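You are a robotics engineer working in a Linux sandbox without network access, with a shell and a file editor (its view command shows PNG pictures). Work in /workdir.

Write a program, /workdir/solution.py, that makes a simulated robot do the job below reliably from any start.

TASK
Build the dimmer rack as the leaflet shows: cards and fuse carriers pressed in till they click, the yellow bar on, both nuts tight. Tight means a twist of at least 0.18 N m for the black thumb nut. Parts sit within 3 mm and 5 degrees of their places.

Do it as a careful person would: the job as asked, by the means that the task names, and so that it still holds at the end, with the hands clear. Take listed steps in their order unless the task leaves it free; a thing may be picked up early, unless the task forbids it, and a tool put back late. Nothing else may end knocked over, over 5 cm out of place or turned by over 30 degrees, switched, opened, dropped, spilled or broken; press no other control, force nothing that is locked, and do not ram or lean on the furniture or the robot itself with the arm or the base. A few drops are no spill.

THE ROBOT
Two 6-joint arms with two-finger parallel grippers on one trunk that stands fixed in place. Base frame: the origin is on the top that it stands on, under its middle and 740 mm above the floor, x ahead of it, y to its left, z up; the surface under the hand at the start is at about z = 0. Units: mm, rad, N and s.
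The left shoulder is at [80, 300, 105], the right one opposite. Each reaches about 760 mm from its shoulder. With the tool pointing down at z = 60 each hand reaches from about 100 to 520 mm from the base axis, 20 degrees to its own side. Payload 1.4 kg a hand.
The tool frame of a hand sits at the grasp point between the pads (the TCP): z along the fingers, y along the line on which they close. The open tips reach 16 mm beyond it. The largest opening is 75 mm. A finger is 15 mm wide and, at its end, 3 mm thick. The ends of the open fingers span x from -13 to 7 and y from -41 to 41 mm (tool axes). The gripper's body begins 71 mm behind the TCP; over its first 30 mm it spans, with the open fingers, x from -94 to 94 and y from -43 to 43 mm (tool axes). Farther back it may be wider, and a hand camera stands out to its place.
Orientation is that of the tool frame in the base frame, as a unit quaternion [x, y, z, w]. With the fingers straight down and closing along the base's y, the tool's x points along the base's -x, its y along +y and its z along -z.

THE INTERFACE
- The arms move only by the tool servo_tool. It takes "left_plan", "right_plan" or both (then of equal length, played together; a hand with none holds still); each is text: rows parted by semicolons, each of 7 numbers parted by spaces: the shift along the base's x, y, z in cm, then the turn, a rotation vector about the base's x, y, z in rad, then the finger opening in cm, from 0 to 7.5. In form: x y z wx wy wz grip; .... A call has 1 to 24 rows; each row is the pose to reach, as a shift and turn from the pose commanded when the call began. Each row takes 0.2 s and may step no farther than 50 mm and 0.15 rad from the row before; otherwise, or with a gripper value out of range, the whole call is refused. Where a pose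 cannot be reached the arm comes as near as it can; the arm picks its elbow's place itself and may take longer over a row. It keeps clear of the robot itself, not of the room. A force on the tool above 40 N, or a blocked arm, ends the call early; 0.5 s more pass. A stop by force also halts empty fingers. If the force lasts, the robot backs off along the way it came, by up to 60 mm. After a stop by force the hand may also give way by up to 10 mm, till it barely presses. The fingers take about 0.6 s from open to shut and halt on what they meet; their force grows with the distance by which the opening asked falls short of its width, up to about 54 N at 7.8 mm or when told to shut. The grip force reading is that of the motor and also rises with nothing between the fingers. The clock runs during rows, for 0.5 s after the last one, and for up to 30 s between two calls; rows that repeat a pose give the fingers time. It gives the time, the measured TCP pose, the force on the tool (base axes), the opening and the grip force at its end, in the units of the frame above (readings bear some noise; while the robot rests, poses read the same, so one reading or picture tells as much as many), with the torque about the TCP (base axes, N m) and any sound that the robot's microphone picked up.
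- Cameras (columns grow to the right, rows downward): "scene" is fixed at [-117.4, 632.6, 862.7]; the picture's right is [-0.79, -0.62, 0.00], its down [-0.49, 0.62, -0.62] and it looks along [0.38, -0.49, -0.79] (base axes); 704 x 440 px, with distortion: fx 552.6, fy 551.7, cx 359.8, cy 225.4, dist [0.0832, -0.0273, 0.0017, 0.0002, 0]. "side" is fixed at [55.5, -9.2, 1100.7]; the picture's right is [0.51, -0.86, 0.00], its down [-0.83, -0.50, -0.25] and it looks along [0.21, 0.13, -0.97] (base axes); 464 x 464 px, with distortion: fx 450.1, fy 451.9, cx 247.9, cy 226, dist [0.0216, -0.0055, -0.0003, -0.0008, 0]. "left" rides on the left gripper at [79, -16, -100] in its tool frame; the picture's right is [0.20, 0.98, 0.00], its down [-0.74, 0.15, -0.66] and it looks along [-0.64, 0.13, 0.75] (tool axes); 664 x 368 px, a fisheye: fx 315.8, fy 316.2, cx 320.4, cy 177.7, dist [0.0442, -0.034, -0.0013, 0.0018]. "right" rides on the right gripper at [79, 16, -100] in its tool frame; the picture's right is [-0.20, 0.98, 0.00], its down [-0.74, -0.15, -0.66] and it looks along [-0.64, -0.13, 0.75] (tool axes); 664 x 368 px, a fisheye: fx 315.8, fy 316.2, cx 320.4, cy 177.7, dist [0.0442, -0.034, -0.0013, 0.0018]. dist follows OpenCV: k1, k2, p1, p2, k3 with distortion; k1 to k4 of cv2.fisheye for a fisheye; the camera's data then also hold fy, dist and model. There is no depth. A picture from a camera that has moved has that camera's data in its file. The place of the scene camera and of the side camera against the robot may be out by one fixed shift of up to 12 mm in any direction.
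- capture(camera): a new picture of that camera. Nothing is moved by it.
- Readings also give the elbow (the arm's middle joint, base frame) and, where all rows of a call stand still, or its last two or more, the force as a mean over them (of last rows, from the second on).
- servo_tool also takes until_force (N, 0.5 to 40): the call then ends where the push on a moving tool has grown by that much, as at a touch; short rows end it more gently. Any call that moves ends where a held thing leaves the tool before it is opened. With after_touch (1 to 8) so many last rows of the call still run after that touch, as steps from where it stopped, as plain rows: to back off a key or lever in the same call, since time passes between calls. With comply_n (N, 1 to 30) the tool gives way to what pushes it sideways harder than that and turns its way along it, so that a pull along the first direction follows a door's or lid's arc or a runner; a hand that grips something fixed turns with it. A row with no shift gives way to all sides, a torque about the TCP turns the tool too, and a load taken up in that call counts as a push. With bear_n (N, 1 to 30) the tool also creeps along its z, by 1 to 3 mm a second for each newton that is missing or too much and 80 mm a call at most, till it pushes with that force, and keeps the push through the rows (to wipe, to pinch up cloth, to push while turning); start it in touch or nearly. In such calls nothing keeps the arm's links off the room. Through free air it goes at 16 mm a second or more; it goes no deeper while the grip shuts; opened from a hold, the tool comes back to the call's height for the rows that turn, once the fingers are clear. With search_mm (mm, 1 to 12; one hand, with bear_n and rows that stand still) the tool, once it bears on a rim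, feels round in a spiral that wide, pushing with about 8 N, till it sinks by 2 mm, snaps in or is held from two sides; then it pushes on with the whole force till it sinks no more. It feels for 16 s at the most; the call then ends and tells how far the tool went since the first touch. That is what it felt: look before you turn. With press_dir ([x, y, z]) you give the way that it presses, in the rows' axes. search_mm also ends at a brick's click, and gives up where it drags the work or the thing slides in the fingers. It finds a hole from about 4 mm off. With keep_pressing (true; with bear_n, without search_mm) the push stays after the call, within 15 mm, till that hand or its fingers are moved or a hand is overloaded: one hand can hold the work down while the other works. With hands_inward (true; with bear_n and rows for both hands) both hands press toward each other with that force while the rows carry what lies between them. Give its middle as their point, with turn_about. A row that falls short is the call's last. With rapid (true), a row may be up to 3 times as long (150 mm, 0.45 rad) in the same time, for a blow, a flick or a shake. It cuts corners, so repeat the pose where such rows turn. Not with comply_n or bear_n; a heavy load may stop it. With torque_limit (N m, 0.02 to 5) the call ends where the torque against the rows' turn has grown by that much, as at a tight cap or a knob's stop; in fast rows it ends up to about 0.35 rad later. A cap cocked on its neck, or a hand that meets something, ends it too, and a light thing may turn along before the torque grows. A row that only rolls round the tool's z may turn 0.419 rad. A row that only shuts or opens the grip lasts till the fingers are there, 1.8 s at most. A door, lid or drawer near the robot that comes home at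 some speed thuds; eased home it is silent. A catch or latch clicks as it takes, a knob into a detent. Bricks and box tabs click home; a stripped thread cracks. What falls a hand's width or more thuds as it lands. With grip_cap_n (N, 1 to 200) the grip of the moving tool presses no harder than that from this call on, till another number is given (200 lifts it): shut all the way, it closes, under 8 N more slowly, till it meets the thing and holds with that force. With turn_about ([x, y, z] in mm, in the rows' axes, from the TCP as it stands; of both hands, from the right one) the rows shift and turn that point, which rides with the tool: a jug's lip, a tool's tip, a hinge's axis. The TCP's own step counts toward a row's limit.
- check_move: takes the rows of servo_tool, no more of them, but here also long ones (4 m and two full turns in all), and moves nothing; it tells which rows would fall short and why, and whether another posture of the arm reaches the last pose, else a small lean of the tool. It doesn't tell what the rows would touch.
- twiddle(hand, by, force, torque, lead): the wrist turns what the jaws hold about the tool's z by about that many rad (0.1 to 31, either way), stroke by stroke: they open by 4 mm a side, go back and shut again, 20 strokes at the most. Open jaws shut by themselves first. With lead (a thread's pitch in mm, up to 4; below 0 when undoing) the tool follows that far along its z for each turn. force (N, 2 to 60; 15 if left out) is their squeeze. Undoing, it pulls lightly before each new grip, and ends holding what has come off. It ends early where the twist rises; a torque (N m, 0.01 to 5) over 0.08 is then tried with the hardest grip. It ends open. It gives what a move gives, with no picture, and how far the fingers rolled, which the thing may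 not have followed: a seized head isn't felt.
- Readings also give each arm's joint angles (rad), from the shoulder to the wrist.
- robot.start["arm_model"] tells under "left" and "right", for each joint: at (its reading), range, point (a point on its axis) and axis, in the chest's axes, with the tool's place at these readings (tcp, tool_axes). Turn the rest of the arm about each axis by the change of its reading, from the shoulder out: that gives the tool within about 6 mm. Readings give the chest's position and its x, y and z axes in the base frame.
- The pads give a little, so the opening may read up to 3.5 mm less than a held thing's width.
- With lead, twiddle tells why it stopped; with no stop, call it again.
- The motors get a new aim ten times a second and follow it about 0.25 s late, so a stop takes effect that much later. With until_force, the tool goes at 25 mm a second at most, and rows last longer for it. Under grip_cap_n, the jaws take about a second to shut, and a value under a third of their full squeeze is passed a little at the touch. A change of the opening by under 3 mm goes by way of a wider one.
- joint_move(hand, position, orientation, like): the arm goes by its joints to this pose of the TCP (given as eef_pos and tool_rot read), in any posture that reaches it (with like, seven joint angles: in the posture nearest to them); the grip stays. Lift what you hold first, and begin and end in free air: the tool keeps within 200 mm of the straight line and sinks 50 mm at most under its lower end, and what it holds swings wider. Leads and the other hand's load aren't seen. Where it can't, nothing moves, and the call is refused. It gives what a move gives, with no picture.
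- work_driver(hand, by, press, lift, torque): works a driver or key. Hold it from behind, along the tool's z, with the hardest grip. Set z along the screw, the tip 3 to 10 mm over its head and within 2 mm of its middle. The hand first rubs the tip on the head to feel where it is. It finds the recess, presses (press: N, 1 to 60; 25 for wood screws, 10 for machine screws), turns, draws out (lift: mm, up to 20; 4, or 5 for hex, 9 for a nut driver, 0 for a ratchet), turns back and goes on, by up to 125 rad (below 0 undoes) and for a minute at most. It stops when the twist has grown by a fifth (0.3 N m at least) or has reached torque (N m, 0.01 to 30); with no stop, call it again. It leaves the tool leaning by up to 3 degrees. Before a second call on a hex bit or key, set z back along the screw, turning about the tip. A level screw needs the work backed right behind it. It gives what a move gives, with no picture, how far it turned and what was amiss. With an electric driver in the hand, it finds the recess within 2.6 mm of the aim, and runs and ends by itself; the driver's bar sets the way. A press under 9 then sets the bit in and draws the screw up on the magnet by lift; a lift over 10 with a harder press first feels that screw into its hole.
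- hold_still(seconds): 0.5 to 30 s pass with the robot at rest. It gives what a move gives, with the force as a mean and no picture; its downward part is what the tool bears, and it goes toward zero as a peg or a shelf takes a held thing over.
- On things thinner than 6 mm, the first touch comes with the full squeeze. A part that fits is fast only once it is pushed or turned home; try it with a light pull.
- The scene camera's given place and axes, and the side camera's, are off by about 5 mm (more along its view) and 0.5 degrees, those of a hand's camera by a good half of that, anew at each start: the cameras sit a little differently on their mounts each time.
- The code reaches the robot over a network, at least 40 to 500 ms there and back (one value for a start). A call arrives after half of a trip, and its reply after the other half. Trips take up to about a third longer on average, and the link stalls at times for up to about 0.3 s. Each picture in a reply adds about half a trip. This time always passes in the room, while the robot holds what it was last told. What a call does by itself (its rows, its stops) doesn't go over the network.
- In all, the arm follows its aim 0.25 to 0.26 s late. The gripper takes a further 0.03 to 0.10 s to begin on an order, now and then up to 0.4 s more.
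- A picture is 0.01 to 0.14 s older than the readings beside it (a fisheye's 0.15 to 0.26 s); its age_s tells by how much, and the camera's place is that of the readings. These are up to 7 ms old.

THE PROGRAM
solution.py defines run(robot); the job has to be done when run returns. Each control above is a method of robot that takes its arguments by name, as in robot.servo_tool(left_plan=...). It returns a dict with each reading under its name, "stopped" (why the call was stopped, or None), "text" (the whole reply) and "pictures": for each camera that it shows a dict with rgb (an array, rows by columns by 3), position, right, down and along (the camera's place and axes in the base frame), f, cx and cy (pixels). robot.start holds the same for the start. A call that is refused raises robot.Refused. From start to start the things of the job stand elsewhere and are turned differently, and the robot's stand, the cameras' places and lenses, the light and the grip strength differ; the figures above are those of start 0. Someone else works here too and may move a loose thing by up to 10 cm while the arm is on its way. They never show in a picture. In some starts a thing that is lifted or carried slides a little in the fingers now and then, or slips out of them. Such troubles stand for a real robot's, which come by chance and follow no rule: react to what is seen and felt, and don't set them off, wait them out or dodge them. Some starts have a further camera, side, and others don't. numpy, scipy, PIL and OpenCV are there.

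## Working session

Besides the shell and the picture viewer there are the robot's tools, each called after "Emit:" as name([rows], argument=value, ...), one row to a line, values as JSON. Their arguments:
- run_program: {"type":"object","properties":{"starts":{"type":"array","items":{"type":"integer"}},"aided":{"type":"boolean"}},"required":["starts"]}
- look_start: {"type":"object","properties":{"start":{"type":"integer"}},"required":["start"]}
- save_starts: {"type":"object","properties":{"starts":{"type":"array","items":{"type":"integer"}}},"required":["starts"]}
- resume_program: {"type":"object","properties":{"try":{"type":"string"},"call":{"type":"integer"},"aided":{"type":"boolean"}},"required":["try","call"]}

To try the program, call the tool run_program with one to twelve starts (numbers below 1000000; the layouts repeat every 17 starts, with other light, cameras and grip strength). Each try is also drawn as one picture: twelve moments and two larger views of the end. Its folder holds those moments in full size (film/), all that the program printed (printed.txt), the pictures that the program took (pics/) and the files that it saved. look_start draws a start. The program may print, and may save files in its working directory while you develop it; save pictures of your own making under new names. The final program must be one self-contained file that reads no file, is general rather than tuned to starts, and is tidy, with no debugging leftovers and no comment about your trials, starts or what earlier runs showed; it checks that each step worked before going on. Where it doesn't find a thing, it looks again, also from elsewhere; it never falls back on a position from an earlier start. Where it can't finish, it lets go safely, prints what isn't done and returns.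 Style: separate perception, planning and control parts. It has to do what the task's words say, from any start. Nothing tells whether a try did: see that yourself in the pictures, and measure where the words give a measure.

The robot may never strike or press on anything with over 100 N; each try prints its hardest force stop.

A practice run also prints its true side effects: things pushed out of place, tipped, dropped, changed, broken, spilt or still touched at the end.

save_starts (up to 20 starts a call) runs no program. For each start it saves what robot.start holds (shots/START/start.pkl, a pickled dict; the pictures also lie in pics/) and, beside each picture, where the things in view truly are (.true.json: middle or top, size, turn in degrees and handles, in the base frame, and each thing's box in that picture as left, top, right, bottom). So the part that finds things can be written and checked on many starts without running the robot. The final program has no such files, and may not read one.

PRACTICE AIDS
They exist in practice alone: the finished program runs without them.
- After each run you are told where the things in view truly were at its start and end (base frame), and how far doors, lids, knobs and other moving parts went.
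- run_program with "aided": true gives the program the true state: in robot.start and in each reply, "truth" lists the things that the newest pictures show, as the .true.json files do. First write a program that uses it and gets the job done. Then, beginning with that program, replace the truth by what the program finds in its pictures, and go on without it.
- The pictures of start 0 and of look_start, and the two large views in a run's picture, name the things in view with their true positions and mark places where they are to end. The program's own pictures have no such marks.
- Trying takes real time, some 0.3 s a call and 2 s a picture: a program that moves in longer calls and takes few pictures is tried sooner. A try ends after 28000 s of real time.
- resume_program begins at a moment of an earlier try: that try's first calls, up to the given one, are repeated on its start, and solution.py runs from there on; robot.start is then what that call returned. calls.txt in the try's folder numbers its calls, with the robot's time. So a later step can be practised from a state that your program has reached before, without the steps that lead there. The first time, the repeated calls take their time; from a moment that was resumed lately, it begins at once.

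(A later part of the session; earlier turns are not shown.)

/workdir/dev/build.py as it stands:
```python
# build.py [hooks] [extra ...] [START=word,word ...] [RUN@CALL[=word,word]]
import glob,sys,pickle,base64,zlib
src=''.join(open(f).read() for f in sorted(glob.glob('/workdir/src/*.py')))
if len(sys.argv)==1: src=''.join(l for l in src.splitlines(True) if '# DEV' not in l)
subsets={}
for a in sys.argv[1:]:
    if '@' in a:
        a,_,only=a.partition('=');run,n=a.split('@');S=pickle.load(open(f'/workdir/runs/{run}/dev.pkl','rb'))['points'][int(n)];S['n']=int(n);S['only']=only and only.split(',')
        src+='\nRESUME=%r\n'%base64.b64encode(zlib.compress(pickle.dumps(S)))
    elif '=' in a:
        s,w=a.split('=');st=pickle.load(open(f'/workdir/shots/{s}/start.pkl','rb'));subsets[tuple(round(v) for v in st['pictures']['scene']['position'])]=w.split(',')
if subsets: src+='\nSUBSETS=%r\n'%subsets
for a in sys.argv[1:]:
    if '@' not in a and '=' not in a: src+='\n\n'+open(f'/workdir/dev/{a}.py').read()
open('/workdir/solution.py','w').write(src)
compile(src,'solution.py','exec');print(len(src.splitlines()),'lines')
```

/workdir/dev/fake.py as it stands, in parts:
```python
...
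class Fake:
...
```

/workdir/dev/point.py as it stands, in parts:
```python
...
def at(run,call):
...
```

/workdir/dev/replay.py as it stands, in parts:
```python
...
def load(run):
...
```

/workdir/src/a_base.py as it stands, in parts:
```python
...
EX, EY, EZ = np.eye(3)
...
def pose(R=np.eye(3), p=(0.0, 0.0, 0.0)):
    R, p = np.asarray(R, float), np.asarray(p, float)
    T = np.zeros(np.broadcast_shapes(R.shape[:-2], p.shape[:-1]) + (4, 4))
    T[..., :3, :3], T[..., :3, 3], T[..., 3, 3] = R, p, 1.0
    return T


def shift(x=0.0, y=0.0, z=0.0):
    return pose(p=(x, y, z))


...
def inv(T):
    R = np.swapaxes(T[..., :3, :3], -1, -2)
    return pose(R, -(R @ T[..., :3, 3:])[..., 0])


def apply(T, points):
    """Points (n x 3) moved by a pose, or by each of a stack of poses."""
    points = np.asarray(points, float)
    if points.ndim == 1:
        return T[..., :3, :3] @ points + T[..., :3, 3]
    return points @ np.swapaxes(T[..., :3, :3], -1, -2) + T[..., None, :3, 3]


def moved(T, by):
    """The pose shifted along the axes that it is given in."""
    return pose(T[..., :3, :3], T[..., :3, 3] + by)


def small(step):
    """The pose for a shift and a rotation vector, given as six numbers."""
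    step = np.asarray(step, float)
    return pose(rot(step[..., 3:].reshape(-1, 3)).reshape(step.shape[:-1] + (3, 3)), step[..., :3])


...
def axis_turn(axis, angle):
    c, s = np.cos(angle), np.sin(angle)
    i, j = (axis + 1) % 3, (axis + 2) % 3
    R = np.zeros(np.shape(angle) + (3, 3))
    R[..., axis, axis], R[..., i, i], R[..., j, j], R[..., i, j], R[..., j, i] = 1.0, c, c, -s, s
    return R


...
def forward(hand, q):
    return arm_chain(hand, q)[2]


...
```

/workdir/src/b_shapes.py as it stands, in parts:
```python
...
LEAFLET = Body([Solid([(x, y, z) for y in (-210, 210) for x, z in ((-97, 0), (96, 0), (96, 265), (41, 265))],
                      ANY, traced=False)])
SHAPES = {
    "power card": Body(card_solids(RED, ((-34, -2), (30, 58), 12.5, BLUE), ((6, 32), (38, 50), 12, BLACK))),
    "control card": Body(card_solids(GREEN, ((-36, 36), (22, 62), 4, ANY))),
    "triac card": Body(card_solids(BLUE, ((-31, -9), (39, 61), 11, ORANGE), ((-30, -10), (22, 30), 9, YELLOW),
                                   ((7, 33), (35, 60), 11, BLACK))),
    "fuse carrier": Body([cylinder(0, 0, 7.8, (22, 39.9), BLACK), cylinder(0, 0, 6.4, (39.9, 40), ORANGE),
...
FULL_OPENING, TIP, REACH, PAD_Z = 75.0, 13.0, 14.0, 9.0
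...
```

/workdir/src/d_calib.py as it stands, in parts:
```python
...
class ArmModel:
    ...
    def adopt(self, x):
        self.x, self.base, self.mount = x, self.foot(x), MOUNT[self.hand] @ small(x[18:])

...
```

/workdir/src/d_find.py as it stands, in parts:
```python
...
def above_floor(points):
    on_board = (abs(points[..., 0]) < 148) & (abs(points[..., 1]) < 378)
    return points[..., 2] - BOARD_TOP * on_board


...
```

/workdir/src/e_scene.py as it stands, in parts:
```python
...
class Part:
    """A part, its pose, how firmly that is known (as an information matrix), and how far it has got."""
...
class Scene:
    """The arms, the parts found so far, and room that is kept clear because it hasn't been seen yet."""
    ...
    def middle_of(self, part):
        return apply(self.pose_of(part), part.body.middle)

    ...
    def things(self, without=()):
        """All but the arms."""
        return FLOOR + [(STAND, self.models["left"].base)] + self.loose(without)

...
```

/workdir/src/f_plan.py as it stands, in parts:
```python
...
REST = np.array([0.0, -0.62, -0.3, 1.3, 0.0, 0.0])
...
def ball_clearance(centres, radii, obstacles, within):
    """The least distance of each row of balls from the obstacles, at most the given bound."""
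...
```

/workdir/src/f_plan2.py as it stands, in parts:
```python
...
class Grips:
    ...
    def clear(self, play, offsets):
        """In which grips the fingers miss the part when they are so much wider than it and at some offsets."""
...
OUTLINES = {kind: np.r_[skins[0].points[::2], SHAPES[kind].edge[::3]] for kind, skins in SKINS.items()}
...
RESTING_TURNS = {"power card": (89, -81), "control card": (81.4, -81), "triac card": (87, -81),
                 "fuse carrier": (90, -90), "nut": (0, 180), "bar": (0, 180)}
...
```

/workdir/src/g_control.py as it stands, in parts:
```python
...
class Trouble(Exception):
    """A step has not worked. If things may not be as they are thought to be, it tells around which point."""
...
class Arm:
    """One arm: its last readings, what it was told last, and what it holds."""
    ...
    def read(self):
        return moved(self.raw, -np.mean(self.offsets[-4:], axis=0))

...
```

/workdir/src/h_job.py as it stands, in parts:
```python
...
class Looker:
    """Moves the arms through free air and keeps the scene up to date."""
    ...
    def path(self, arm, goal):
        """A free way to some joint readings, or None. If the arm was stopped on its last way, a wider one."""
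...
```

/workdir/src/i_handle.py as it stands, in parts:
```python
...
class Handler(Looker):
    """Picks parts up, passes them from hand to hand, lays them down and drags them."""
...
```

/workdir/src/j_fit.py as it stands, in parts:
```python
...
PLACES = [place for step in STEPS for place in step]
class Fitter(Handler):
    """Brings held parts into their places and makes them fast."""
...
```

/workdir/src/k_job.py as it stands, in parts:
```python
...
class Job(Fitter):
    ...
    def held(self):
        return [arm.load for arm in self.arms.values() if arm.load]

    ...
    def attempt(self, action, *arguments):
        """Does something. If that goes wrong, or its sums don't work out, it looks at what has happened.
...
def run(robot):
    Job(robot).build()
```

```bash
cd /workdir; cat > dev/fuzz.py <<'E'
# fuzz.py FIRST LAST: one part at a random resting pose, a robot that only follows its rows, noisy holds
exec(open('/workdir/dev/point.py').read());import traceback,types
LOG=[]
def log(*a):
    if any(w in str(a[0]) for w in('route','TROUBLE','  drag','no room')) and 'dragged' not in a[0]: LOG.append(' '.join(map(str,a)))
Scene.look=lambda s,h:types.SimpleNamespace(hand=h,sighting=True)
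Scene.locate=lambda *a:True;Scene.strays=lambda *a:[];Looker.note=lambda *a:None;Scene.find_missing=lambda *a:None
def search(s,*a):
    for p in s.scene.parts: p.misses=0
    raise Trouble('search')
Looker.search=search
W={};_take=Handler.take
def take(s,arm,part,tool,grips,grip,*a):
    W[arm.hand]=grips.width[grip]-.5;_take(s,arm,part,tool,grips,grip,*a)
    arm.hold=shift(z=PAD_Z)@small(R.normal(0,1,6)*(.9,.3,.9,.015,.04,.015))@shift(z=-PAD_Z)@arm.hold
Handler.take=take
STABLE={'nut':(0,180,180,102),'fuse carrier':(90,90,98,0,180),'bar':(0,0,90)}
def rested(kind,turn,xy,tilt):
    body=SHAPES[kind];T=pose(axis_turn(2,turn)@axis_turn(1 if kind=='bar' else 0,math.radians(tilt)),(*xy,0))@shift(*-body.middle)
    return moved(T,-above_floor(apply(T,body.corners)).min()*EZ)
_lay=Handler.lay
def lay(s,route):
    _lay(s,route);p=route.part;p.T=moved(p.T,-above_floor(apply(p.T,p.body.corners)).min()*EZ)
Handler.lay=lay
_stroke=Fitter.stroke
def stroke(s,arm,*a): W[arm.hand]=25;r=_stroke(s,arm,*a);return r[0],r[1],True
Fitter.stroke=stroke
_t=Arm.take
def t(s,r): _t(s,r);s.gap=max(s.gap,W.get(s.hand,0))
Arm.take=t
def p(s,f): s.clicks+=f>=12;s.aim=s.read;return False
Arm.push=p;Fitter.tighten=lambda *a:True
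_c=Fitter.confirm
def c(s,part,place,T,v): return _c(s,part,place,place.T if part.kind=='nut' and part.place else T,v)
Fitter.confirm=c
RUNS=sorted(os.path.basename(r) for r in glob.glob('/workdir/runs/029_*'))
def case(seed):
    global R
    R=np.random.default_rng(seed);run=RUNS[R.integers(len(RUNS))];W.clear();LOG.clear()
    if run not in CACHE: job,sc,D=at(run,min(pickle.load(open(f'/workdir/runs/{run}/dev.pkl','rb'))['points']));del D;CACHE[run]=pickle.dumps(([(m.stand,m.x) for m in sc.models.values()],sc.leaflet[0][1],[(p.kind,p.T,p.information) for p in sc.parts]))
    ms,L,ps=pickle.loads(CACHE[run]);job=Job(Fake(0));sc=job.scene;sc.leaflet=[(LEAFLET,L)];sc.parts=[Part(*p) for p in ps]
    for m,(st,x) in zip(sc.models.values(),ms): m.stand=st;m.adopt(x)
    for a in sc.arms.values(): a.raw=a.aim=a.robot.T[a.hand]=forward(a.hand,REST)
    k=R.choice([0,1,2,4,5,6,7,7,8,9,10,10]);place=PLACES[k]
    for pl in PLACES[:k]:
        q=next((p for p in sc.parts if p.kind==pl.kind and not p.place),None) or sc.parts.append(Part(pl.kind,pl.T,np.eye(6))) or sc.parts[-1];q.place,q.T,q.fast=pl,pl.T,True
    sc.parts=[p for p in sc.parts if p.place or p.kind!=place.kind]
    while True:
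        tilt=R.choice(STABLE.get(place.kind) or RESTING_TURNS[place.kind]);T=rested(place.kind,R.uniform(0,6.283),R.uniform((-320,-480),(200,480)),tilt)
        pts=apply(T,OUTLINES[place.kind]);pts=pts[above_floor(pts)>1.5]
        if ball_clearance(pts[None],np.zeros(len(pts)),sc.things(),5.)[0]>.5: break
    part=Part(place.kind,T,np.eye(6));sc.parts.append(part);mid=sc.middle_of(part).round()
    t0=time.process_time();n=0
    while not part.fast and n<16 and sum('TROUBLE' in l for l in LOG)<4: job.attempt(job.advance,[place]);n+=1
    return job,part,f"{seed} {run[-4:]} {place.kind} at {mid} base {apply(inv(sc.models['left'].base),mid).round()} tilt {tilt}: {'ok' if part.fast else 'FAIL'+' HELD'*bool(job.held())} turns {n} cpu {time.process_time()-t0:.0f}",n
CACHE={}
if __name__=='__main__':
  for seed in range(int(sys.argv[1]),int(sys.argv[2])):
    job,part,text,n=case(seed);print(text,flush=True)
    if not part.fast or any('TROUBLE' in l for l in LOG) or n>7: print(''.join('     '+l[:170]+'\n' for l in LOG[-12:]),end='',flush=True)
E
timeout 200 python3 dev/fuzz.py 0 8
```

```text
0 5115 fuse carrier at [ -5. 220.  16.] base [372. 234.  14.] tilt 90: ok turns 3 cpu 9
1 5107 fuse carrier at [110. -87.  28.] base [488.  31.  25.] tilt 180: ok turns 3 cpu 9
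2 5115 triac card at [-272.   96.   12.] base [105. 110.  14.] tilt 87: ok turns 3 cpu 2
3 5114 power card at [  82. -451.   13.] base [ 415. -488.   10.] tilt 89: ok turns 3 cpu 2
4 5113 nut at [-278.  103.   14.] base [93. 19. 15.] tilt 102: ok turns 7 cpu 67
5 5113 nut at [-171. -428.    8.] base [ 196. -513.   10.] tilt 0: ok turns 3 cpu 1
6 5107 fuse carrier at [-125.  468.   11.] base [252. 585.   9.] tilt 98: ok turns 4 cpu 12
7 5116 fuse carrier at [-203. -192.   20.] base [ 176. -126.   19.] tilt 0: ok turns 2 cpu 6
```

```bash
cd /workdir; cp -r src dev/old/src_031; python3 dev/build.py hooks; rm -rf tmp/fz; mkdir -p tmp/fz; (OMP_NUM_THREADS=1 OPENBLAS_NUM_THREADS=1 nohup nice -n 19 timeout 4200 python3 dev/fuzz.py 8 400 > tmp/fz/a.txt 2>&1 &); (OMP_NUM_THREADS=1 OPENBLAS_NUM_THREADS=1 nohup nice -n 19 timeout 4200 python3 dev/fuzz.py 400 800 > tmp/fz/b.txt 2>&1 &)
```

```text
2785 lines
```

Emit:
run_program(starts=[8501,8502,8504,8506,8508,8509,8510,8511,8513,8514,8515,6808], aided=true)

```text
start 8501: the program ran to its end; ended at 1698 s after 705 calls; force stops 0; side effects: none; picture: runs/031_start8501/film.png
truly, at the start (base frame, mm): locking bar middle [255.0, 67.0, 23.0], turned -90.0 degrees; power card middle [461.0, -130.0, 20.0], turned -157.0 degrees; triac card middle [306.0, 122.0, 52.0], turned 104.0 degrees; control card middle [441.0, -430.0, 58.0], turned 81.0 degrees; triac card middle [189.0, -405.0, 16.0], turned 29.0 degrees; triac card middle [210.0, -143.0, 30.0], turned -9.0 degrees; fuse carrier middle [209.0, -357.0, 8.0], turned 21.0 degrees; fuse carrier middle [288.0, -583.0, 20.0], turned 171.0 degrees; fuse carrier middle [211.0, -570.0, 20.0], turned 124.0 degrees; black thumb nut middle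 [270.0, -630.0, 8.0], turned 45.0 degrees; black thumb nut middle [316.0, -487.0, 16.0], turned -99.0 degrees; scrap tray middle [245.0, 495.0, 13.0], turned -92.0 degrees; red thumb nut middle [375.0, 572.0, 83.0], turned -90.0 degrees; clamp bar middle [375.0, 670.0, 70.0], turned -90.0 degrees; burnt module middle [375.0, 670.0, 59.0], turned -90.0 degrees; heater controller block middle [375.0, 670.0, 43.0], turned -90.0 degrees
truly, at the end (base frame, mm): locking bar middle [305.0, -184.0, 108.0], turned -90.0 degrees; power card middle [350.0, -125.0, 72.0], turned -90.0 degrees; triac card middle [350.0, -215.0, 72.0], turned -90.0 degrees; control card middle [350.0, -184.0, 72.0], turned -90.0 degrees; triac card middle [350.0, -245.0, 72.0], turned -90.0 degrees; triac card middle [350.0, -155.0, 72.0], turned -90.0 degrees; fuse carrier middle [262.0, -234.0, 50.0], turned -165.0 degrees; fuse carrier middle [262.0, -184.0, 50.0], turned -144.0 degrees; fuse carrier middle [262.0, -134.0, 50.0], turned -100.0 degrees; black thumb nut middle [306.0, -80.0, 121.0], turned 108.0 degrees; black thumb nut middle [306.0, -288.0, 121.0], turned -171.0 degrees; dimmer rack case middle [324.0, -184.0, 66.0], turned -90.0 degrees; rack kitting board middle [375.0, -185.0, 22.0], turned -90.0 degrees
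The rack is built.
calls 705 views 154 cpu 126 real 4278

start 8502: the program ran to its end; ended at 1501 s after 712 calls; force stops 0; side effects: none; picture: runs/031_start8502/film.png
truly, at the start (base frame, mm): locking bar middle [255.0, 267.0, 23.0], turned -90.0 degrees; power card middle [216.0, 77.0, 31.0], turned -22.0 degrees; triac card middle [407.0, 346.0, 37.0], turned -85.0 degrees; control card middle [207.0, -129.0, 18.0], turned 16.0 degrees; triac card middle [472.0, -183.0, 20.0], turned -164.0 degrees; triac card middle [516.0, 230.0, 19.0], turned 129.0 degrees; fuse carrier middle [285.0, -377.0, 20.0], turned 73.0 degrees; fuse carrier middle [290.0, -426.0, 20.0], turned 15.0 degrees; fuse carrier middle [341.0, -385.0, 20.0], turned -118.0 degrees; black thumb nut middle [454.0, 105.0, 16.0], turned -25.0 degrees; black thumb nut middle [287.0, -139.0, 16.0], turned 27.0 degrees; dimmer rack case middle [325.0, 15.0, 66.0], turned -90.0 degrees; rack kitting board middle [375.0, 15.0, 22.0], turned -90.0 degrees; leaflet middle [668.0, 88.0, 133.0], turned -86.0 degrees; mains capacitor middle [255.0, 350.0, -295.0], turned -90.0 degrees; scrap tray middle [245.0, 695.0, 13.0], turned -92.0 degrees
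truly, at the end (base frame, mm): locking bar middle [306.0, 14.0, 108.0], turned -90.0 degrees; power card middle [350.0, 75.0, 72.0], turned -90.0 degrees; triac card middle [350.0, 45.0, 72.0], turned -90.0 degrees; control card middle [350.0, 15.0, 72.0], turned -90.0 degrees; triac card middle [350.0, -15.0, 72.0], turned -90.0 degrees; triac card middle [350.0, -45.0, 72.0], turned -90.0 degrees; fuse carrier middle [263.0, 15.0, 50.0], turned 167.0 degrees; fuse carrier middle [262.0, -35.0, 50.0], turned 114.0 degrees; fuse carrier middle [263.0, 65.0, 50.0], turned -48.0 degrees; black thumb nut middle [307.0, 119.0, 121.0], turned -113.0 degrees; black thumb nut middle [306.0, -89.0, 121.0], turned -5.0 degrees
The rack is built.
calls 712 views 163 cpu 143 real 4012

start 8504: the program ran to its end; ended at 1478 s after 619 calls; force stops 0; side effects: none; picture: runs/031_start8504/film.png
truly, at the start (base frame, mm): locking bar middle [255.0, 267.0, 23.0], turned -90.0 degrees; power card middle [143.0, 151.0, 12.0], turned 152.0 degrees; triac card middle [373.0, 364.0, 20.0], turned 145.0 degrees; control card middle [244.0, -359.0, 28.0], turned 42.0 degrees; triac card middle [320.0, -158.0, 39.0], turned -93.0 degrees; triac card middle [452.0, 337.0, 34.0], turned -1.0 degrees; fuse carrier middle [473.0, -68.0, 28.0], turned 173.0 degrees; fuse carrier middle [148.0, -286.0, 8.0], turned -113.0 degrees; fuse carrier middle [195.0, -214.0, 20.0], turned 90.0 degrees; black thumb nut middle [358.0, -299.0, 16.0], turned -55.0 degrees; black thumb nut middle [183.0, -59.0, 8.0], turned 43.0 degrees; dimmer rack case middle [325.0, 15.0, 66.0], turned -90.0 degrees; rack kitting board middle [375.0, 15.0, 22.0], turned -90.0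 degrees; leaflet middle [652.0, -45.0, 133.0], turned -93.0 degrees
truly, at the end (base frame, mm): locking bar middle [306.0, 16.0, 108.0], turned -90.0 degrees; power card middle [350.0, 75.0, 72.0], turned -90.0 degrees; triac card middle [350.0, -45.0, 72.0], turned -90.0 degrees; control card middle [350.0, 15.0, 72.0], turned -90.0 degrees; triac card middle [350.0, -15.0, 72.0], turned -90.0 degrees; triac card middle [350.0, 45.0, 72.0], turned -90.0 degrees; fuse carrier middle [262.0, 16.0, 50.0], turned -179.0 degrees; fuse carrier middle [262.0, -34.0, 50.0], turned -88.0 degrees; fuse carrier middle [262.0, 66.0, 50.0], turned 155.0 degrees; black thumb nut middle [306.0, -88.0, 121.0], turned -75.0 degrees; black thumb nut middle [307.0, 120.0, 121.0], turned -86.0 degrees
The rack is built.
calls 619 views 150 cpu 131 real 4011

start 8506: the program ran to its end; ended at 1618 s after 686 calls; force stops 0; side effects: none; picture: runs/031_start8506/film.png
truly, at the start (base frame, mm): locking bar middle [255.0, 267.0, 23.0], turned -90.0 degrees; power card middle [512.0, 242.0, 22.0], turned 173.0 degrees; triac card middle [356.0, 319.0, 47.0], turned 117.0 degrees; control card middle [129.0, -75.0, 9.0], turned -122.0 degrees; triac card middle [274.0, -180.0, 58.0], turned -74.0 degrees; triac card middle [438.0, 342.0, 38.0], turned -153.0 degrees; fuse carrier middle [310.0, -260.0, 28.0], turned 104.0 degrees; fuse carrier middle [171.0, -239.0, 20.0], turned -4.0 degrees; fuse carrier middle [439.0, -124.0, 28.0], turned 177.0 degrees; black thumb nut middle [218.0, -242.0, 11.0], turned 179.0 degrees; black thumb nut middle [307.0, -372.0, 11.0], turned -168.0 degrees; dimmer rack case middle [325.0, 15.0, 66.0], turned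 -90.0 degrees; rack kitting board middle [375.0, 15.0, 22.0], turned -90.0 degrees; leaflet middle [654.0, 33.0, 133.0], turned -94.0 degrees; scrap tray middle [245.0, 695.0, 13.0], turned -92.0 degrees
truly, at the end (base frame, mm): locking bar middle [306.0, 16.0, 108.0], turned -90.0 degrees; power card middle [350.0, 75.0, 72.0], turned -90.0 degrees; triac card middle [350.0, -45.0, 72.0], turned -90.0 degrees; control card middle [350.0, 15.0, 72.0], turned -90.0 degrees; triac card middle [350.0, 45.0, 72.0], turned -90.0 degrees; triac card middle [350.0, -15.0, 72.0], turned -90.0 degrees; fuse carrier middle [262.0, 65.0, 50.0], turned 105.0 degrees; fuse carrier middle [262.0, 15.0, 50.0], turned 101.0 degrees; fuse carrier middle [262.0, -35.0, 50.0], turned 66.0 degrees; black thumb nut middle [306.0, 119.0, 121.0], turned 31.0 degrees; black thumb nut middle [306.0, -89.0, 121.0], turned -73.0 degrees
The rack is built.
calls 686 views 165 cpu 164 real 4212

start 8508: the program ran to its end; ended at 1741 s after 729 calls; force stops 1, the hardest at 45 N; side effects: rack nut1 is still touched; picture: runs/031_start8508/film.png
truly, at the start (base frame, mm): locking bar middle [205.0, 367.0, 23.0], turned -90.0 degrees; power card middle [385.0, 304.0, 58.0], turned 126.0 degrees; triac card middle [267.0, 493.0, 19.0], turned -65.0 degrees; control card middle [139.0, -147.0, 14.0], turned 6.0 degrees; triac card middle [447.0, 26.0, 16.0], turned 169.0 degrees; triac card middle [164.0, 449.0, 28.0], turned -10.0 degrees; fuse carrier middle [253.0, -298.0, 20.0], turned 83.0 degrees; fuse carrier middle [149.0, -46.0, 8.0], turned -96.0 degrees; fuse carrier middle [203.0, -136.0, 29.0], turned -148.0 degrees; black thumb nut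 middle [104.0, 12.0, 8.0], turned -100.0 degrees; black thumb nut middle [96.0, -45.0, 8.0], turned -146.0 degrees; dimmer rack case middle [275.0, 115.0, 66.0], turned -90.0 degrees; rack kitting board middle [325.0, 115.0, 22.0], turned -90.0 degrees; leaflet middle [625.0, 155.0, 133.0], turned -90.0 degrees
truly, at the end (base frame, mm): locking bar middle [256.0, 116.0, 108.0], turned -90.0 degrees; power card middle [300.0, 175.0, 72.0], turned -90.0 degrees; triac card middle [301.0, 55.0, 72.0], turned -90.0 degrees; control card middle [301.0, 115.0, 72.0], turned -90.0 degrees; triac card middle [300.0, 145.0, 72.0], turned -90.0 degrees; triac card middle [301.0, 85.0, 72.0], turned -90.0 degrees; fuse carrier middle [213.0, 165.0, 50.0], turned -175.0 degrees; fuse carrier middle [213.0, 65.0, 51.0], turned 45.0 degrees; fuse carrier middle [213.0, 115.0, 51.0], turned -2.0 degrees; black thumb nut middle [257.0, 11.0, 123.0], turned 53.0 degrees; black thumb nut middle [256.0, 219.0, 121.0], turned 150.0 degrees; dimmer rack case middle [275.0, 115.0, 66.0], turned -90.0 degrees; rack kitting board middle [325.0, 115.0, 22.0], turned -90.0 degrees; leaflet middle [625.0, 155.0, 133.0], turned -90.0 degrees
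TIME UP
calls 729 views 181 cpu 217 real 4503

start 8509: the program ran to its end; ended at 1589 s after 690 calls; force stops 0; side effects: none; picture: runs/031_start8509/film.png
truly, at the start (base frame, mm): locking bar middle [255.0, 167.0, 23.0], turned -90.0 degrees; power card middle [127.0, 129.0, 12.0], turned -129.0 degrees; triac card middle [354.0, 228.0, 40.0], turned -165.0 degrees; control card middle [451.0, -331.0, 35.0], turned 15.0 degrees; triac card middle [228.0, -184.0, 35.0], turned 46.0 degrees; triac card middle [238.0, -37.0, 39.0], turned 3.0 degrees; fuse carrier middle [298.0, -332.0, 28.0], turned 89.0 degrees; fuse carrier middle [361.0, -428.0, 28.0], turned -138.0 degrees; fuse carrier middle [402.0, -264.0, 28.0], turned -166.0 degrees; black thumb nut middle [422.0, -410.0, 16.0], turned -120.0 degrees; black thumb nut middle [471.0, -139.0, 16.0], turned 24.0 degrees; dimmer rack case middle [325.0, -85.0, 66.0], turned -90.0 degrees; rack kitting board middle [375.0, -85.0, 22.0], turned -90.0 degrees; leaflet middle [658.0, -115.0, 133.0], turned -85.0 degrees; scrap tray middle [245.0, 595.0, 13.0], turned -92.0 degrees; red thumb nut middle [375.0, 672.0, 83.0], turned -90.0 degrees
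truly, at the end (base frame, mm): locking bar middle [306.0, -85.0, 108.0], turned -90.0 degrees; power card middle [350.0, -25.0, 72.0], turned -90.0 degrees; triac card middle [350.0, -55.0, 72.0], turned -90.0 degrees; control card middle [350.0, -85.0, 72.0], turned -90.0 degrees; triac card middle [350.0, -145.0, 72.0], turned -90.0 degrees; triac card middle [350.0, -115.0, 72.0], turned -90.0 degrees; fuse carrier middle [262.0, -135.0, 50.0], turned -135.0 degrees; fuse carrier middle [263.0, -35.0, 50.0], turned -38.0 degrees; fuse carrier middle [263.0, -85.0, 50.0], turned -115.0 degrees; black thumb nut middle [306.0, -189.0, 121.0], turned -27.0 degrees; black thumb nut middle [307.0, 19.0, 121.0], turned 1.0 degrees
The rack is built.
calls 690 views 153 cpu 141 real 4364

start 8510: the program ran to its end; ended at 1644 s after 748 calls; force stops 0; side effects: none; picture: runs/031_start8510/film.png
truly, at the start (base frame, mm): locking bar middle [258.0, 268.0, 23.0], turned -88.0 degrees; power card middle [210.0, 183.0, 19.0], turned 12.0 degrees; triac card middle [446.0, 421.0, 17.0], turned -127.0 degrees; control card middle [197.0, -286.0, 25.0], turned -1.0 degrees; triac card middle [192.0, -110.0, 20.0], turned 63.0 degrees; triac card middle [497.0, 113.0, 20.0], turned 7.0 degrees; fuse carrier middle [228.0, -407.0, 20.0], turned 110.0 degrees; fuse carrier middle [447.0, -172.0, 28.0], turned 128.0 degrees; black thumb nut middle [172.0, 17.0, 8.0], turned 145.0 degrees; black thumb nut middle [299.0, -228.0, 16.0], turned 110.0 degrees; dimmer rack case middle [325.0, 15.0, 66.0], turned -90.0 degrees; rack kitting board middle [375.0, 15.0, 22.0], turned -90.0 degrees; leaflet middle [644.0, 29.0, 133.0], turned -90.0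 degrees; scrap tray middle [245.0, 695.0, 13.0], turned -92.0 degrees
truly, at the end (base frame, mm): locking bar middle [306.0, 16.0, 108.0], turned -90.0 degrees; power card middle [350.0, 75.0, 72.0], turned -90.0 degrees; triac card middle [350.0, -15.0, 72.0], turned -90.0 degrees; control card middle [350.0, 15.0, 72.0], turned -90.0 degrees; triac card middle [350.0, 45.0, 72.0], turned -90.0 degrees; triac card middle [350.0, -45.0, 72.0], turned -90.0 degrees; fuse carrier middle [263.0, 65.0, 50.0], turned -127.0 degrees; fuse carrier middle [262.0, -35.0, 50.0], turned 165.0 degrees; fuse carrier middle [262.0, 15.0, 50.0], turned -161.0 degrees; black thumb nut middle [307.0, 119.0, 121.0], turned 134.0 degrees; black thumb nut middle [306.0, -89.0, 121.0], turned 172.0 degrees; dimmer rack case middle [324.0, 15.0, 66.0], turned -90.0 degrees; rack kitting board middle [375.0, 15.0, 22.0], turned -90.0 degrees; leaflet middle [644.0, 29.0, 133.0], turned -90.0 degrees
TIME UP
calls 748 views 180 cpu 203 real 4501

start 8511: the program ran to its end; ended at 1493 s after 703 calls; force stops 0; side effects: none; picture: runs/031_start8511/film.png
truly, at the start (base frame, mm): locking bar middle [255.0, 67.0, 23.0], turned -90.0 degrees; power card middle [141.0, 141.0, 12.0], turned 111.0 degrees; triac card middle [226.0, -28.0, 25.0], turned -11.0 degrees; control card middle [146.0, -242.0, 9.0], turned -156.0 degrees; triac card middle [504.0, -360.0, 20.0], turned -22.0 degrees; triac card middle [370.0, 4.0, 60.0], turned -90.0 degrees; fuse carrier middle [274.0, -621.0, 20.0], turned 110.0 degrees; fuse carrier middle [285.0, -340.0, 28.0], turned -126.0 degrees; fuse carrier middle [176.0, -358.0, 20.0], turned -104.0 degrees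; black thumb nut middle [468.0, -454.0, 16.0], turned 82.0 degrees; black thumb nut middle [350.0, -360.0, 16.0], turned -143.0 degrees; dimmer rack case middle [325.0, -185.0, 66.0], turned -90.0 degrees; rack kitting board middle [375.0, -185.0, 22.0], turned -90.0 degrees; scrap tray middle [245.0, 495.0, 13.0], turned -92.0 degrees; red thumb nut middle [375.0, 572.0, 83.0], turned -90.0 degrees; leaflet middle [668.0, -153.0, 133.0], turned -87.0 degrees
truly, at the end (base frame, mm): locking bar middle [306.0, -184.0, 108.0], turned -90.0 degrees; power card middle [350.0, -125.0, 72.0], turned -90.0 degrees; triac card middle [350.0, -215.0, 72.0], turned -90.0 degrees; control card middle [350.0, -185.0, 72.0], turned -90.0 degrees; triac card middle [350.0, -245.0, 72.0], turned -90.0 degrees; triac card middle [350.0, -155.0, 72.0], turned -90.0 degrees; fuse carrier middle [262.0, -134.0, 50.0], turned -114.0 degrees; fuse carrier middle [262.0, -184.0, 50.0], turned 28.0 degrees; fuse carrier middle [262.0, -234.0, 50.0], turned -116.0 degrees; black thumb nut middle [306.0, -80.0, 121.0], turned 104.0 degrees; black thumb nut middle [306.0, -288.0, 121.0], turned -135.0 degrees; dimmer rack case middle [324.0, -184.0, 66.0], turned -90.0 degrees
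The rack is built.
calls 703 views 166 cpu 139 real 4118

start 8513: the program ran to its end; ended at 1689 s after 687 calls; force stops 0; side effects: none; picture: runs/031_start8513/film.png
truly, at the start (base frame, mm): locking bar middle [255.0, 167.0, 23.0], turned -90.0 degrees; power card middle [354.0, 119.0, 34.0], turned -11.0 degrees; triac card middle [358.0, 294.0, 11.0], turned -109.0 degrees; control card middle [369.0, -382.0, 16.0], turned -127.0 degrees; triac card middle [370.0, -276.0, 60.0], turned -90.0 degrees; triac card middle [169.0, -13.0, 12.0], turned -93.0 degrees; fuse carrier middle [168.0, -465.0, 20.0], turned 32.0 degrees; fuse carrier middle [271.0, -467.0, 11.0], turned -20.0 degrees; fuse carrier middle [207.0, -227.0, 20.0], turned -123.0 degrees; black thumb nut middle [114.0, -214.0, 8.0], turned 6.0 degrees; black thumb nut middle [237.0, -409.0, 16.0], turned 174.0 degrees; dimmer rack case middle [325.0, -85.0, 66.0], turned -90.0 degrees; rack kitting board middle [375.0, -85.0, 22.0], turned -90.0 degrees; leaflet middle [654.0, -128.0, 133.0], turned -92.0 degrees; scrap tray middle [245.0, 595.0, 13.0], turned -92.0 degrees; red thumb nut middle [375.0, 672.0, 83.0], turned -90.0 degrees
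truly, at the end (base frame, mm): locking bar middle [306.0, -85.0, 108.0], turned -90.0 degrees; power card middle [350.0, -25.0, 72.0], turned -90.0 degrees; triac card middle [350.0, -145.0, 72.0], turned -90.0 degrees; control card middle [350.0, -85.0, 72.0], turned -90.0 degrees; triac card middle [351.0, -55.0, 72.0], turned -90.0 degrees; triac card middle [350.0, -115.0, 72.0], turned -90.0 degrees; fuse carrier middle [263.0, -35.0, 50.0], turned -180.0 degrees; fuse carrier middle [263.0, -135.0, 50.0], turned 124.0 degrees; fuse carrier middle [263.0, -85.0, 50.0], turned -47.0 degrees; black thumb nut middle [307.0, 19.0, 121.0], turned -103.0 degrees; black thumb nut middle [306.0, -189.0, 121.0], turned -142.0 degrees; dimmer rack case middle [325.0, -85.0, 66.0], turned -90.0 degrees
The rack is built.
calls 687 views 155 cpu 142 real 4376

start 8514: the program ran to its end; ended at 1613 s after 722 calls; force stops 0; side effects: none; picture: runs/031_start8514/film.png
truly, at the start (base frame, mm): locking bar middle [205.0, 217.0, 23.0], turned -90.0 degrees; power card middle [302.0, 285.0, 34.0], turned -168.0 degrees; triac card middle [107.0, 190.0, 61.0], turned -136.0 degrees; control card middle [415.0, -320.0, 16.0], turned -16.0 degrees; triac card middle [320.0, -226.0, 60.0], turned -90.0 degrees; triac card middle [452.0, -7.0, 19.0], turned 95.0 degrees; fuse carrier middle [114.0, -74.0, 20.0], turned 43.0 degrees; fuse carrier middle [315.0, -343.0, 28.0], turned -21.0 degrees; fuse carrier middle [126.0, -212.0, 20.0], turned 148.0 degrees; black thumb nut middle [164.0, -343.0, 11.0], turned -42.0 degrees; black thumb nut middle [179.0, -215.0, 16.0], turned -143.0 degrees; dimmer rack case middle [275.0, -35.0, 66.0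], turned -90.0 degrees; rack kitting board middle [325.0, -35.0, 22.0], turned -90.0 degrees; leaflet middle [609.0, -54.0, 133.0], turned -86.0 degrees; scrap tray middle [195.0, 645.0, 13.0], turned -92.0 degrees; red thumb nut middle [325.0, 722.0, 83.0], turned -90.0 degrees
truly, at the end (base frame, mm): locking bar middle [257.0, -34.0, 108.0], turned -90.0 degrees; power card middle [300.0, 25.0, 72.0], turned -90.0 degrees; triac card middle [300.0, -95.0, 72.0], turned -90.0 degrees; control card middle [300.0, -35.0, 72.0], turned -90.0 degrees; triac card middle [300.0, -5.0, 72.0], turned -90.0 degrees; triac card middle [300.0, -65.0, 72.0], turned -90.0 degrees; fuse carrier middle [213.0, 16.0, 50.0], turned 34.0 degrees; fuse carrier middle [213.0, -34.0, 50.0], turned 58.0 degrees; fuse carrier middle [213.0, -84.0, 50.0], turned -63.0 degrees; black thumb nut middle [256.0, -139.0, 121.0], turned -124.0 degrees; black thumb nut middle [257.0, 69.0, 121.0], turned -79.0 degrees
The rack is built.
calls 722 views 178 cpu 145 real 4391

start 8515: the program ran to its end; ended at 1751 s after 724 calls; force stops 0; side effects: rack nut2 is still touched; picture: runs/031_start8515/film.png
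truly, at the start (base frame, mm): locking bar middle [255.0, 267.0, 23.0], turned -90.0 degrees; power card middle [456.0, 211.0, 42.0], turned -153.0 degrees; triac card middle [450.0, 259.0, 43.0], turned 44.0 degrees; control card middle [449.0, -212.0, 37.0], turned 169.0 degrees; triac card middle [317.0, -471.0, 12.0], turned -67.0 degrees; triac card middle [412.0, 379.0, 27.0], turned -91.0 degrees; fuse carrier middle [230.0, -209.0, 28.0], turned -18.0 degrees; fuse carrier middle [174.0, -296.0, 20.0], turned -114.0 degrees; fuse carrier middle [178.0, -119.0, 20.0], turned -30.0 degrees; black thumb nut middle [465.0, -47.0, 16.0], turned 71.0 degrees; black thumb nut middle [384.0, -328.0, 16.0], turned -141.0 degrees; dimmer rack case middle [325.0, 15.0, 66.0], turned -90.0 degrees; rack kitting board middle [375.0, 15.0, 22.0], turned -90.0 degrees; leaflet middle [669.0, -93.0, 133.0], turned -87.0 degrees; scrap tray middle [245.0, 695.0, 13.0], turned -92.0 degrees
truly, at the end (base frame, mm): locking bar middle [306.0, 15.0, 108.0], turned -90.0 degrees; power card middle [350.0, 75.0, 72.0], turned -90.0 degrees; triac card middle [350.0, 45.0, 72.0], turned -90.0 degrees; control card middle [350.0, 15.0, 72.0], turned -90.0 degrees; triac card middle [350.0, -45.0, 72.0], turned -90.0 degrees; triac card middle [350.0, -15.0, 72.0], turned -90.0 degrees; fuse carrier middle [262.0, 15.0, 50.0], turned 26.0 degrees; fuse carrier middle [262.0, -35.0, 50.0], turned 72.0 degrees; fuse carrier middle [262.0, 65.0, 50.0], turned -34.0 degrees; black thumb nut middle [307.0, 119.0, 121.0], turned 35.0 degrees; black thumb nut middle [306.0, -89.0, 121.0], turned -87.0 degrees; dimmer rack case middle [324.0, 15.0, 66.0], turned -90.0 degrees;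 rack kitting board middle [375.0, 15.0, 22.0], turned -90.0 degrees; leaflet middle [669.0, -93.0, 133.0], turned -87.0 degrees
TIME UP
calls 724 views 165 cpu 150 real 4508

start 6808: the program ran to its end; ended at 1728 s after 793 calls; force stops 0; side effects: rack nut1 is still touched; picture: runs/031_start6808/film.png
truly, at the start (base frame, mm): locking bar middle [205.0, 367.0, 23.0], turned -90.0 degrees; power card middle [385.0, 304.0, 58.0], turned 126.0 degrees; triac card middle [267.0, 493.0, 19.0], turned -65.0 degrees; control card middle [139.0, -147.0, 14.0], turned 6.0 degrees; triac card middle [447.0, 26.0, 16.0], turned 169.0 degrees; triac card middle [164.0, 449.0, 28.0], turned -10.0 degrees; fuse carrier middle [253.0, -298.0, 20.0], turned 83.0 degrees; fuse carrier middle [149.0, -46.0, 8.0], turned -96.0 degrees; fuse carrier middle [203.0, -136.0, 29.0], turned -148.0 degrees; black thumb nut middle [104.0, 12.0, 8.0], turned -100.0 degrees; black thumb nut middle [96.0, -45.0, 8.0], turned -146.0 degrees; dimmer rack case middle [275.0, 115.0, 66.0], turned -90.0 degrees; rack kitting board middle [325.0, 115.0, 22.0], turned -90.0 degrees; leaflet middle [625.0, 155.0, 133.0], turned -90.0 degrees
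truly, at the end (base frame, mm): locking bar middle [256.0, 116.0, 108.0], turned -90.0 degrees; power card middle [300.0, 175.0, 72.0], turned -90.0 degrees; triac card middle [301.0, 55.0, 73.0], turned -90.0 degrees; control card middle [300.0, 115.0, 72.0], turned -90.0 degrees; triac card middle [301.0, 145.0, 72.0], turned -90.0 degrees; triac card middle [300.0, 85.0, 72.0], turned -90.0 degrees; fuse carrier middle [212.0, 165.0, 50.0], turned -174.0 degrees; fuse carrier middle [213.0, 65.0, 51.0], turned -119.0 degrees; fuse carrier middle [213.0, 115.0, 50.0], turned -67.0 degrees; black thumb nut middle [257.0, 11.0, 121.0], turned -96.0 degrees; black thumb nut middle [256.0, 219.0, 121.0], turned 149.0 degrees; dimmer rack case middle [275.0, 115.0, 66.0], turned -90.0 degrees; rack kitting board middle [325.0, 115.0, 22.0], turned -90.0 degrees; leaflet middle [625.0, 155.0, 133.0], turned -90.0 degrees
TIME UP
calls 793 views 192 cpu 199 real 4509
```

```bash
cd /workdir; pkill -f fuzz.py; grep -c ok tmp/fz/a.txt tmp/fz/b.txt; grep -A12 FAIL tmp/fz/a.txt tmp/fz/b.txt | cut -c1-200 | head -80
```

```text
tmp/fz/a.txt:370
tmp/fz/b.txt:381
tmp/fz/a.txt:72 5116 nut at [-261.  207.    8.] base [117. 273.   7.] tilt 180: FAIL turns 4 cpu 10
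tmp/fz/a.txt-     TROUBLE no nut can be taken up 
tmp/fz/a.txt-     TROUBLE no nut can be taken up 
tmp/fz/a.txt-     TROUBLE no nut can be taken up 
tmp/fz/a.txt-     TROUBLE no nut can be taken up 
tmp/fz/a.txt-73 5114 fuse carrier at [ 192. -269.   20.] base [ 525. -305.   15.] tilt 0: ok turns 2 cpu 3
tmp/fz/a.txt-74 5103 nut at [-52. 444.   8.] base [327. 510.   5.] tilt 180: ok turns 4 cpu 4
tmp/fz/a.txt-75 5111 triac card at [ 36. 416.  12.] base [406. 230.   5.] tilt 87: ok turns 3 cpu 2
tmp/fz/a.txt-76 5110 nut at [  55. -405.    8.] base [ 414. -390.   10.] tilt 180: ok turns 4 cpu 3
tmp/fz/a.txt:77 5100 nut at [ 75. 100.  22.] base [449. 212.  20.] tilt 102: FAIL turns 4 cpu 23
tmp/fz/a.txt-     TROUBLE search 
tmp/fz/a.txt-     TROUBLE search 
tmp/fz/a.txt-     TROUBLE search 
tmp/fz/a.txt-     TROUBLE search 
tmp/fz/a.txt-78 5113 fuse carrier at [ 115. -123.   16.] base [ 484. -210.    9.] tilt 90: ok turns 4 cpu 8
tmp/fz/a.txt:79 5101 nut at [-301. -396.   14.] base [  68. -581.   24.] tilt 102: FAIL turns 7 cpu 124
tmp/fz/a.txt-       drag nut [-301.41 -396.03   14.15] right [ 0.  0. -1.] [-5.21 29.54  0.  ]
tmp/fz/a.txt-       drag nut [-306.62 -366.48   14.15] right [ 0.  0. -1.] [-22.98  19.28   0.  ]
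tmp/fz/a.txt-       drag nut [-329.6  -347.2    14.15] right [ 0.  0. -1.] [-28.19  10.26   0.  ]
tmp/fz/a.txt-     TROUBLE no nut can be taken up 
tmp/fz/a.txt-     TROUBLE no nut can be taken up 
tmp/fz/a.txt-     TROUBLE no nut can be taken up 
tmp/fz/a.txt-     TROUBLE no nut can be taken up 
tmp/fz/a.txt-80 5115 bar at [-252. -144.   13.] base [ 124. -130.   15.] tilt 0: ok turns 2 cpu 1
tmp/fz/a.txt-81 5100 fuse carrier at [156. 209.  11.] base [530. 321.   8.] tilt 98: ok turns 3 cpu 7
tmp/fz/a.txt-82 5113 nut at [-204. -187.   14.] base [ 165. -272.   15.] tilt 102: ok turns 6 cpu 13
tmp/fz/a.txt-83 5113 triac card at [  83. -330.   20.] base [ 451. -417.   15.] tilt 87: ok turns 3 cpu 5
tmp/fz/a.txt-84 5111 bar at [ -7. 477.   5.] base [363. 291.  -2.] tilt 0: ok turns 2 cpu 1
--
tmp/fz/a.txt:90 5111 fuse carrier at [-102.  188.   16.] base [268.   3.  12.] tilt 90: FAIL turns 4 cpu 3
tmp/fz/a.txt-     TROUBLE search 
tmp/fz/a.txt-     TROUBLE search 
tmp/fz/a.txt-     TROUBLE search 
tmp/fz/a.txt-     TROUBLE search 
tmp/fz/a.txt-91 5113 triac card at [  -2. -384.   16.] base [ 365. -470.   13.] tilt -81: ok turns 2 cpu 1
tmp/fz/a.txt-92 5107 fuse carrier at [-147. -444.   20.] base [ 232. -327.   21.] tilt 180: ok turns 3 cpu 5
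tmp/fz/a.txt-93 5116 nut at [-94. 157.  16.] base [284. 223.  14.] tilt 180: ok turns 4 cpu 4
tmp/fz/a.txt-94 5100 triac card at [-236. -315.   12.] base [ 136. -202.   14.] tilt 87: ok turns 3 cpu 2
tmp/fz/a.txt-95 5107 fuse carrier at [-236.  267.   20.] base [142. 384.  20.] tilt 180: ok turns 3 cpu 5
tmp/fz/a.txt-96 5114 bar at [ 104. -303.   13.] base [ 437. -340.   10.] tilt 0: ok turns 4 cpu 5
tmp/fz/a.txt-97 5101 bar at [-303. -433.    5.] base [  66. -618.   15.] tilt 0: ok turns 2 cpu 1
tmp/fz/a.txt-98 5105 nut at [-169. -397.    8.] base [ 218. -277.    9.] tilt 180: ok turns 4 cpu 4
--
tmp/fz/a.txt:124 5115 nut at [ 69. 149.  22.] base [446. 162.  19.] tilt 102: FAIL turns 4 cpu 25
tmp/fz/a.txt-     TROUBLE search 
tmp/fz/a.txt-     TROUBLE search 
tmp/fz/a.txt-     TROUBLE search 
tmp/fz/a.txt-     TROUBLE search 
tmp/fz/a.txt-125 5107 nut at [-227. -383.    8.] base [ 152. -266.   10.] tilt 0: ok turns 3 cpu 2
tmp/fz/a.txt-126 5104 control card at [ 189. -362.   17.] base [ 567. -348.   12.] tilt 81.4: ok turns 3 cpu 3
tmp/fz/a.txt-127 5110 control card at [ 157. -308.   17.] base [ 516. -292.   18.] tilt -81.0: ok turns 3 cpu 1
tmp/fz/a.txt-128 5113 fuse carrier at [-110. -403.   20.] base [ 257. -489.   20.] tilt 0: ok turns 2 cpu 4
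tmp/fz/a.txt-129 5110 fuse carrier at [144. 265.  16.] base [502. 281.  15.] tilt 90: ok turns 2 cpu 5
tmp/fz/a.txt-130 5113 fuse carrier at [-315.    6.    8.] base [ 55. -78.  11.] tilt 90: ok turns 3 cpu 6
tmp/fz/a.txt-131 5107 fuse carrier at [-242. -401.    8.] base [ 137. -284.   11.] tilt 90: ok turns 3 cpu 7
tmp/fz/a.txt-132 5115 power card at [-40. 423.  16.] base [338. 437.  14.] tilt -81: ok turns 3 cpu 4
--
tmp/fz/a.txt:146 5115 nut at [-262.  215.    8.] base [115. 229.  10.] tilt 180: FAIL turns 4 cpu 1
tmp/fz/a.txt-     TROUBLE search 
tmp/fz/a.txt-     TROUBLE search 
tmp/fz/a.txt-     TROUBLE search 
tmp/fz/a.txt-     TROUBLE search 
tmp/fz/a.txt-147 5100 nut at [-34. 264.  16.] base [340. 376.  15.] tilt 180: ok turns 4 cpu 4
tmp/fz/a.txt-148 5101 fuse carrier at [ 127. -269.   19.] base [ 496. -452.   23.] tilt 98: ok turns 3 cpu 5
tmp/fz/a.txt-149 5104 control card at [-65. 473.   9.] base [316. 488.   5.] tilt 81.4: ok turns 5 cpu 7
tmp/fz/a.txt-150 5110 control card at [ 109. -377.   17.] base [ 468. -362.   19.] tilt -81.0: ok turns 3 cpu 2
tmp/fz/a.txt-151 5113 fuse carrier at [ 150. -460.   11.] base [ 517. -548.    5.] tilt 98: ok turns 2 cpu 4
tmp/fz/a.txt-152 5113 triac card at [ 135. -295.   20.] base [ 503. -383.   14.] tilt 87: ok turns 3 cpu 4
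tmp/fz/a.txt-153 5113 nut at [ 125. -113.   16.] base [ 495. -200.    9.] tilt 180: ok turns 6 cpu 10
tmp/fz/a.txt-154 5104 fuse carrier at [-216.  391.   11.] base [165. 406.  10.] tilt 98: ok turns 4 cpu 10
--
tmp/fz/a.txt:172 5105 triac card at [-166.  251.   18.] base [218. 371.  19.] tilt 87: FAIL turns 4 cpu 0
tmp/fz/a.txt-     TROUBLE search 
tmp/fz/a.txt-     TROUBLE search 
tmp/fz/a.txt-     TROUBLE search 
tmp/fz/a.txt-     TROUBLE search 
tmp/fz/a.txt-173 5114 control card at [162. 382.  17.] base [493. 345.  12.] tilt 81.4: ok turns 2 cpu 1
tmp/fz/a.txt-174 5105 nut at [-106. -372.   16.] base [ 281. -252.   16.] tilt 0: ok turns 3 cpu 2
tmp/fz/a.txt-175 5113 fuse carrier at [-298. -373.    8.] base [  69. -457.   12.] tilt 90: ok turns 2 cpu 4
tmp/fz/a.txt-176 5103 nut at [132. 309.  16.] base [511. 375.   9.] tilt 180: ok turns 4 cpu 3
```

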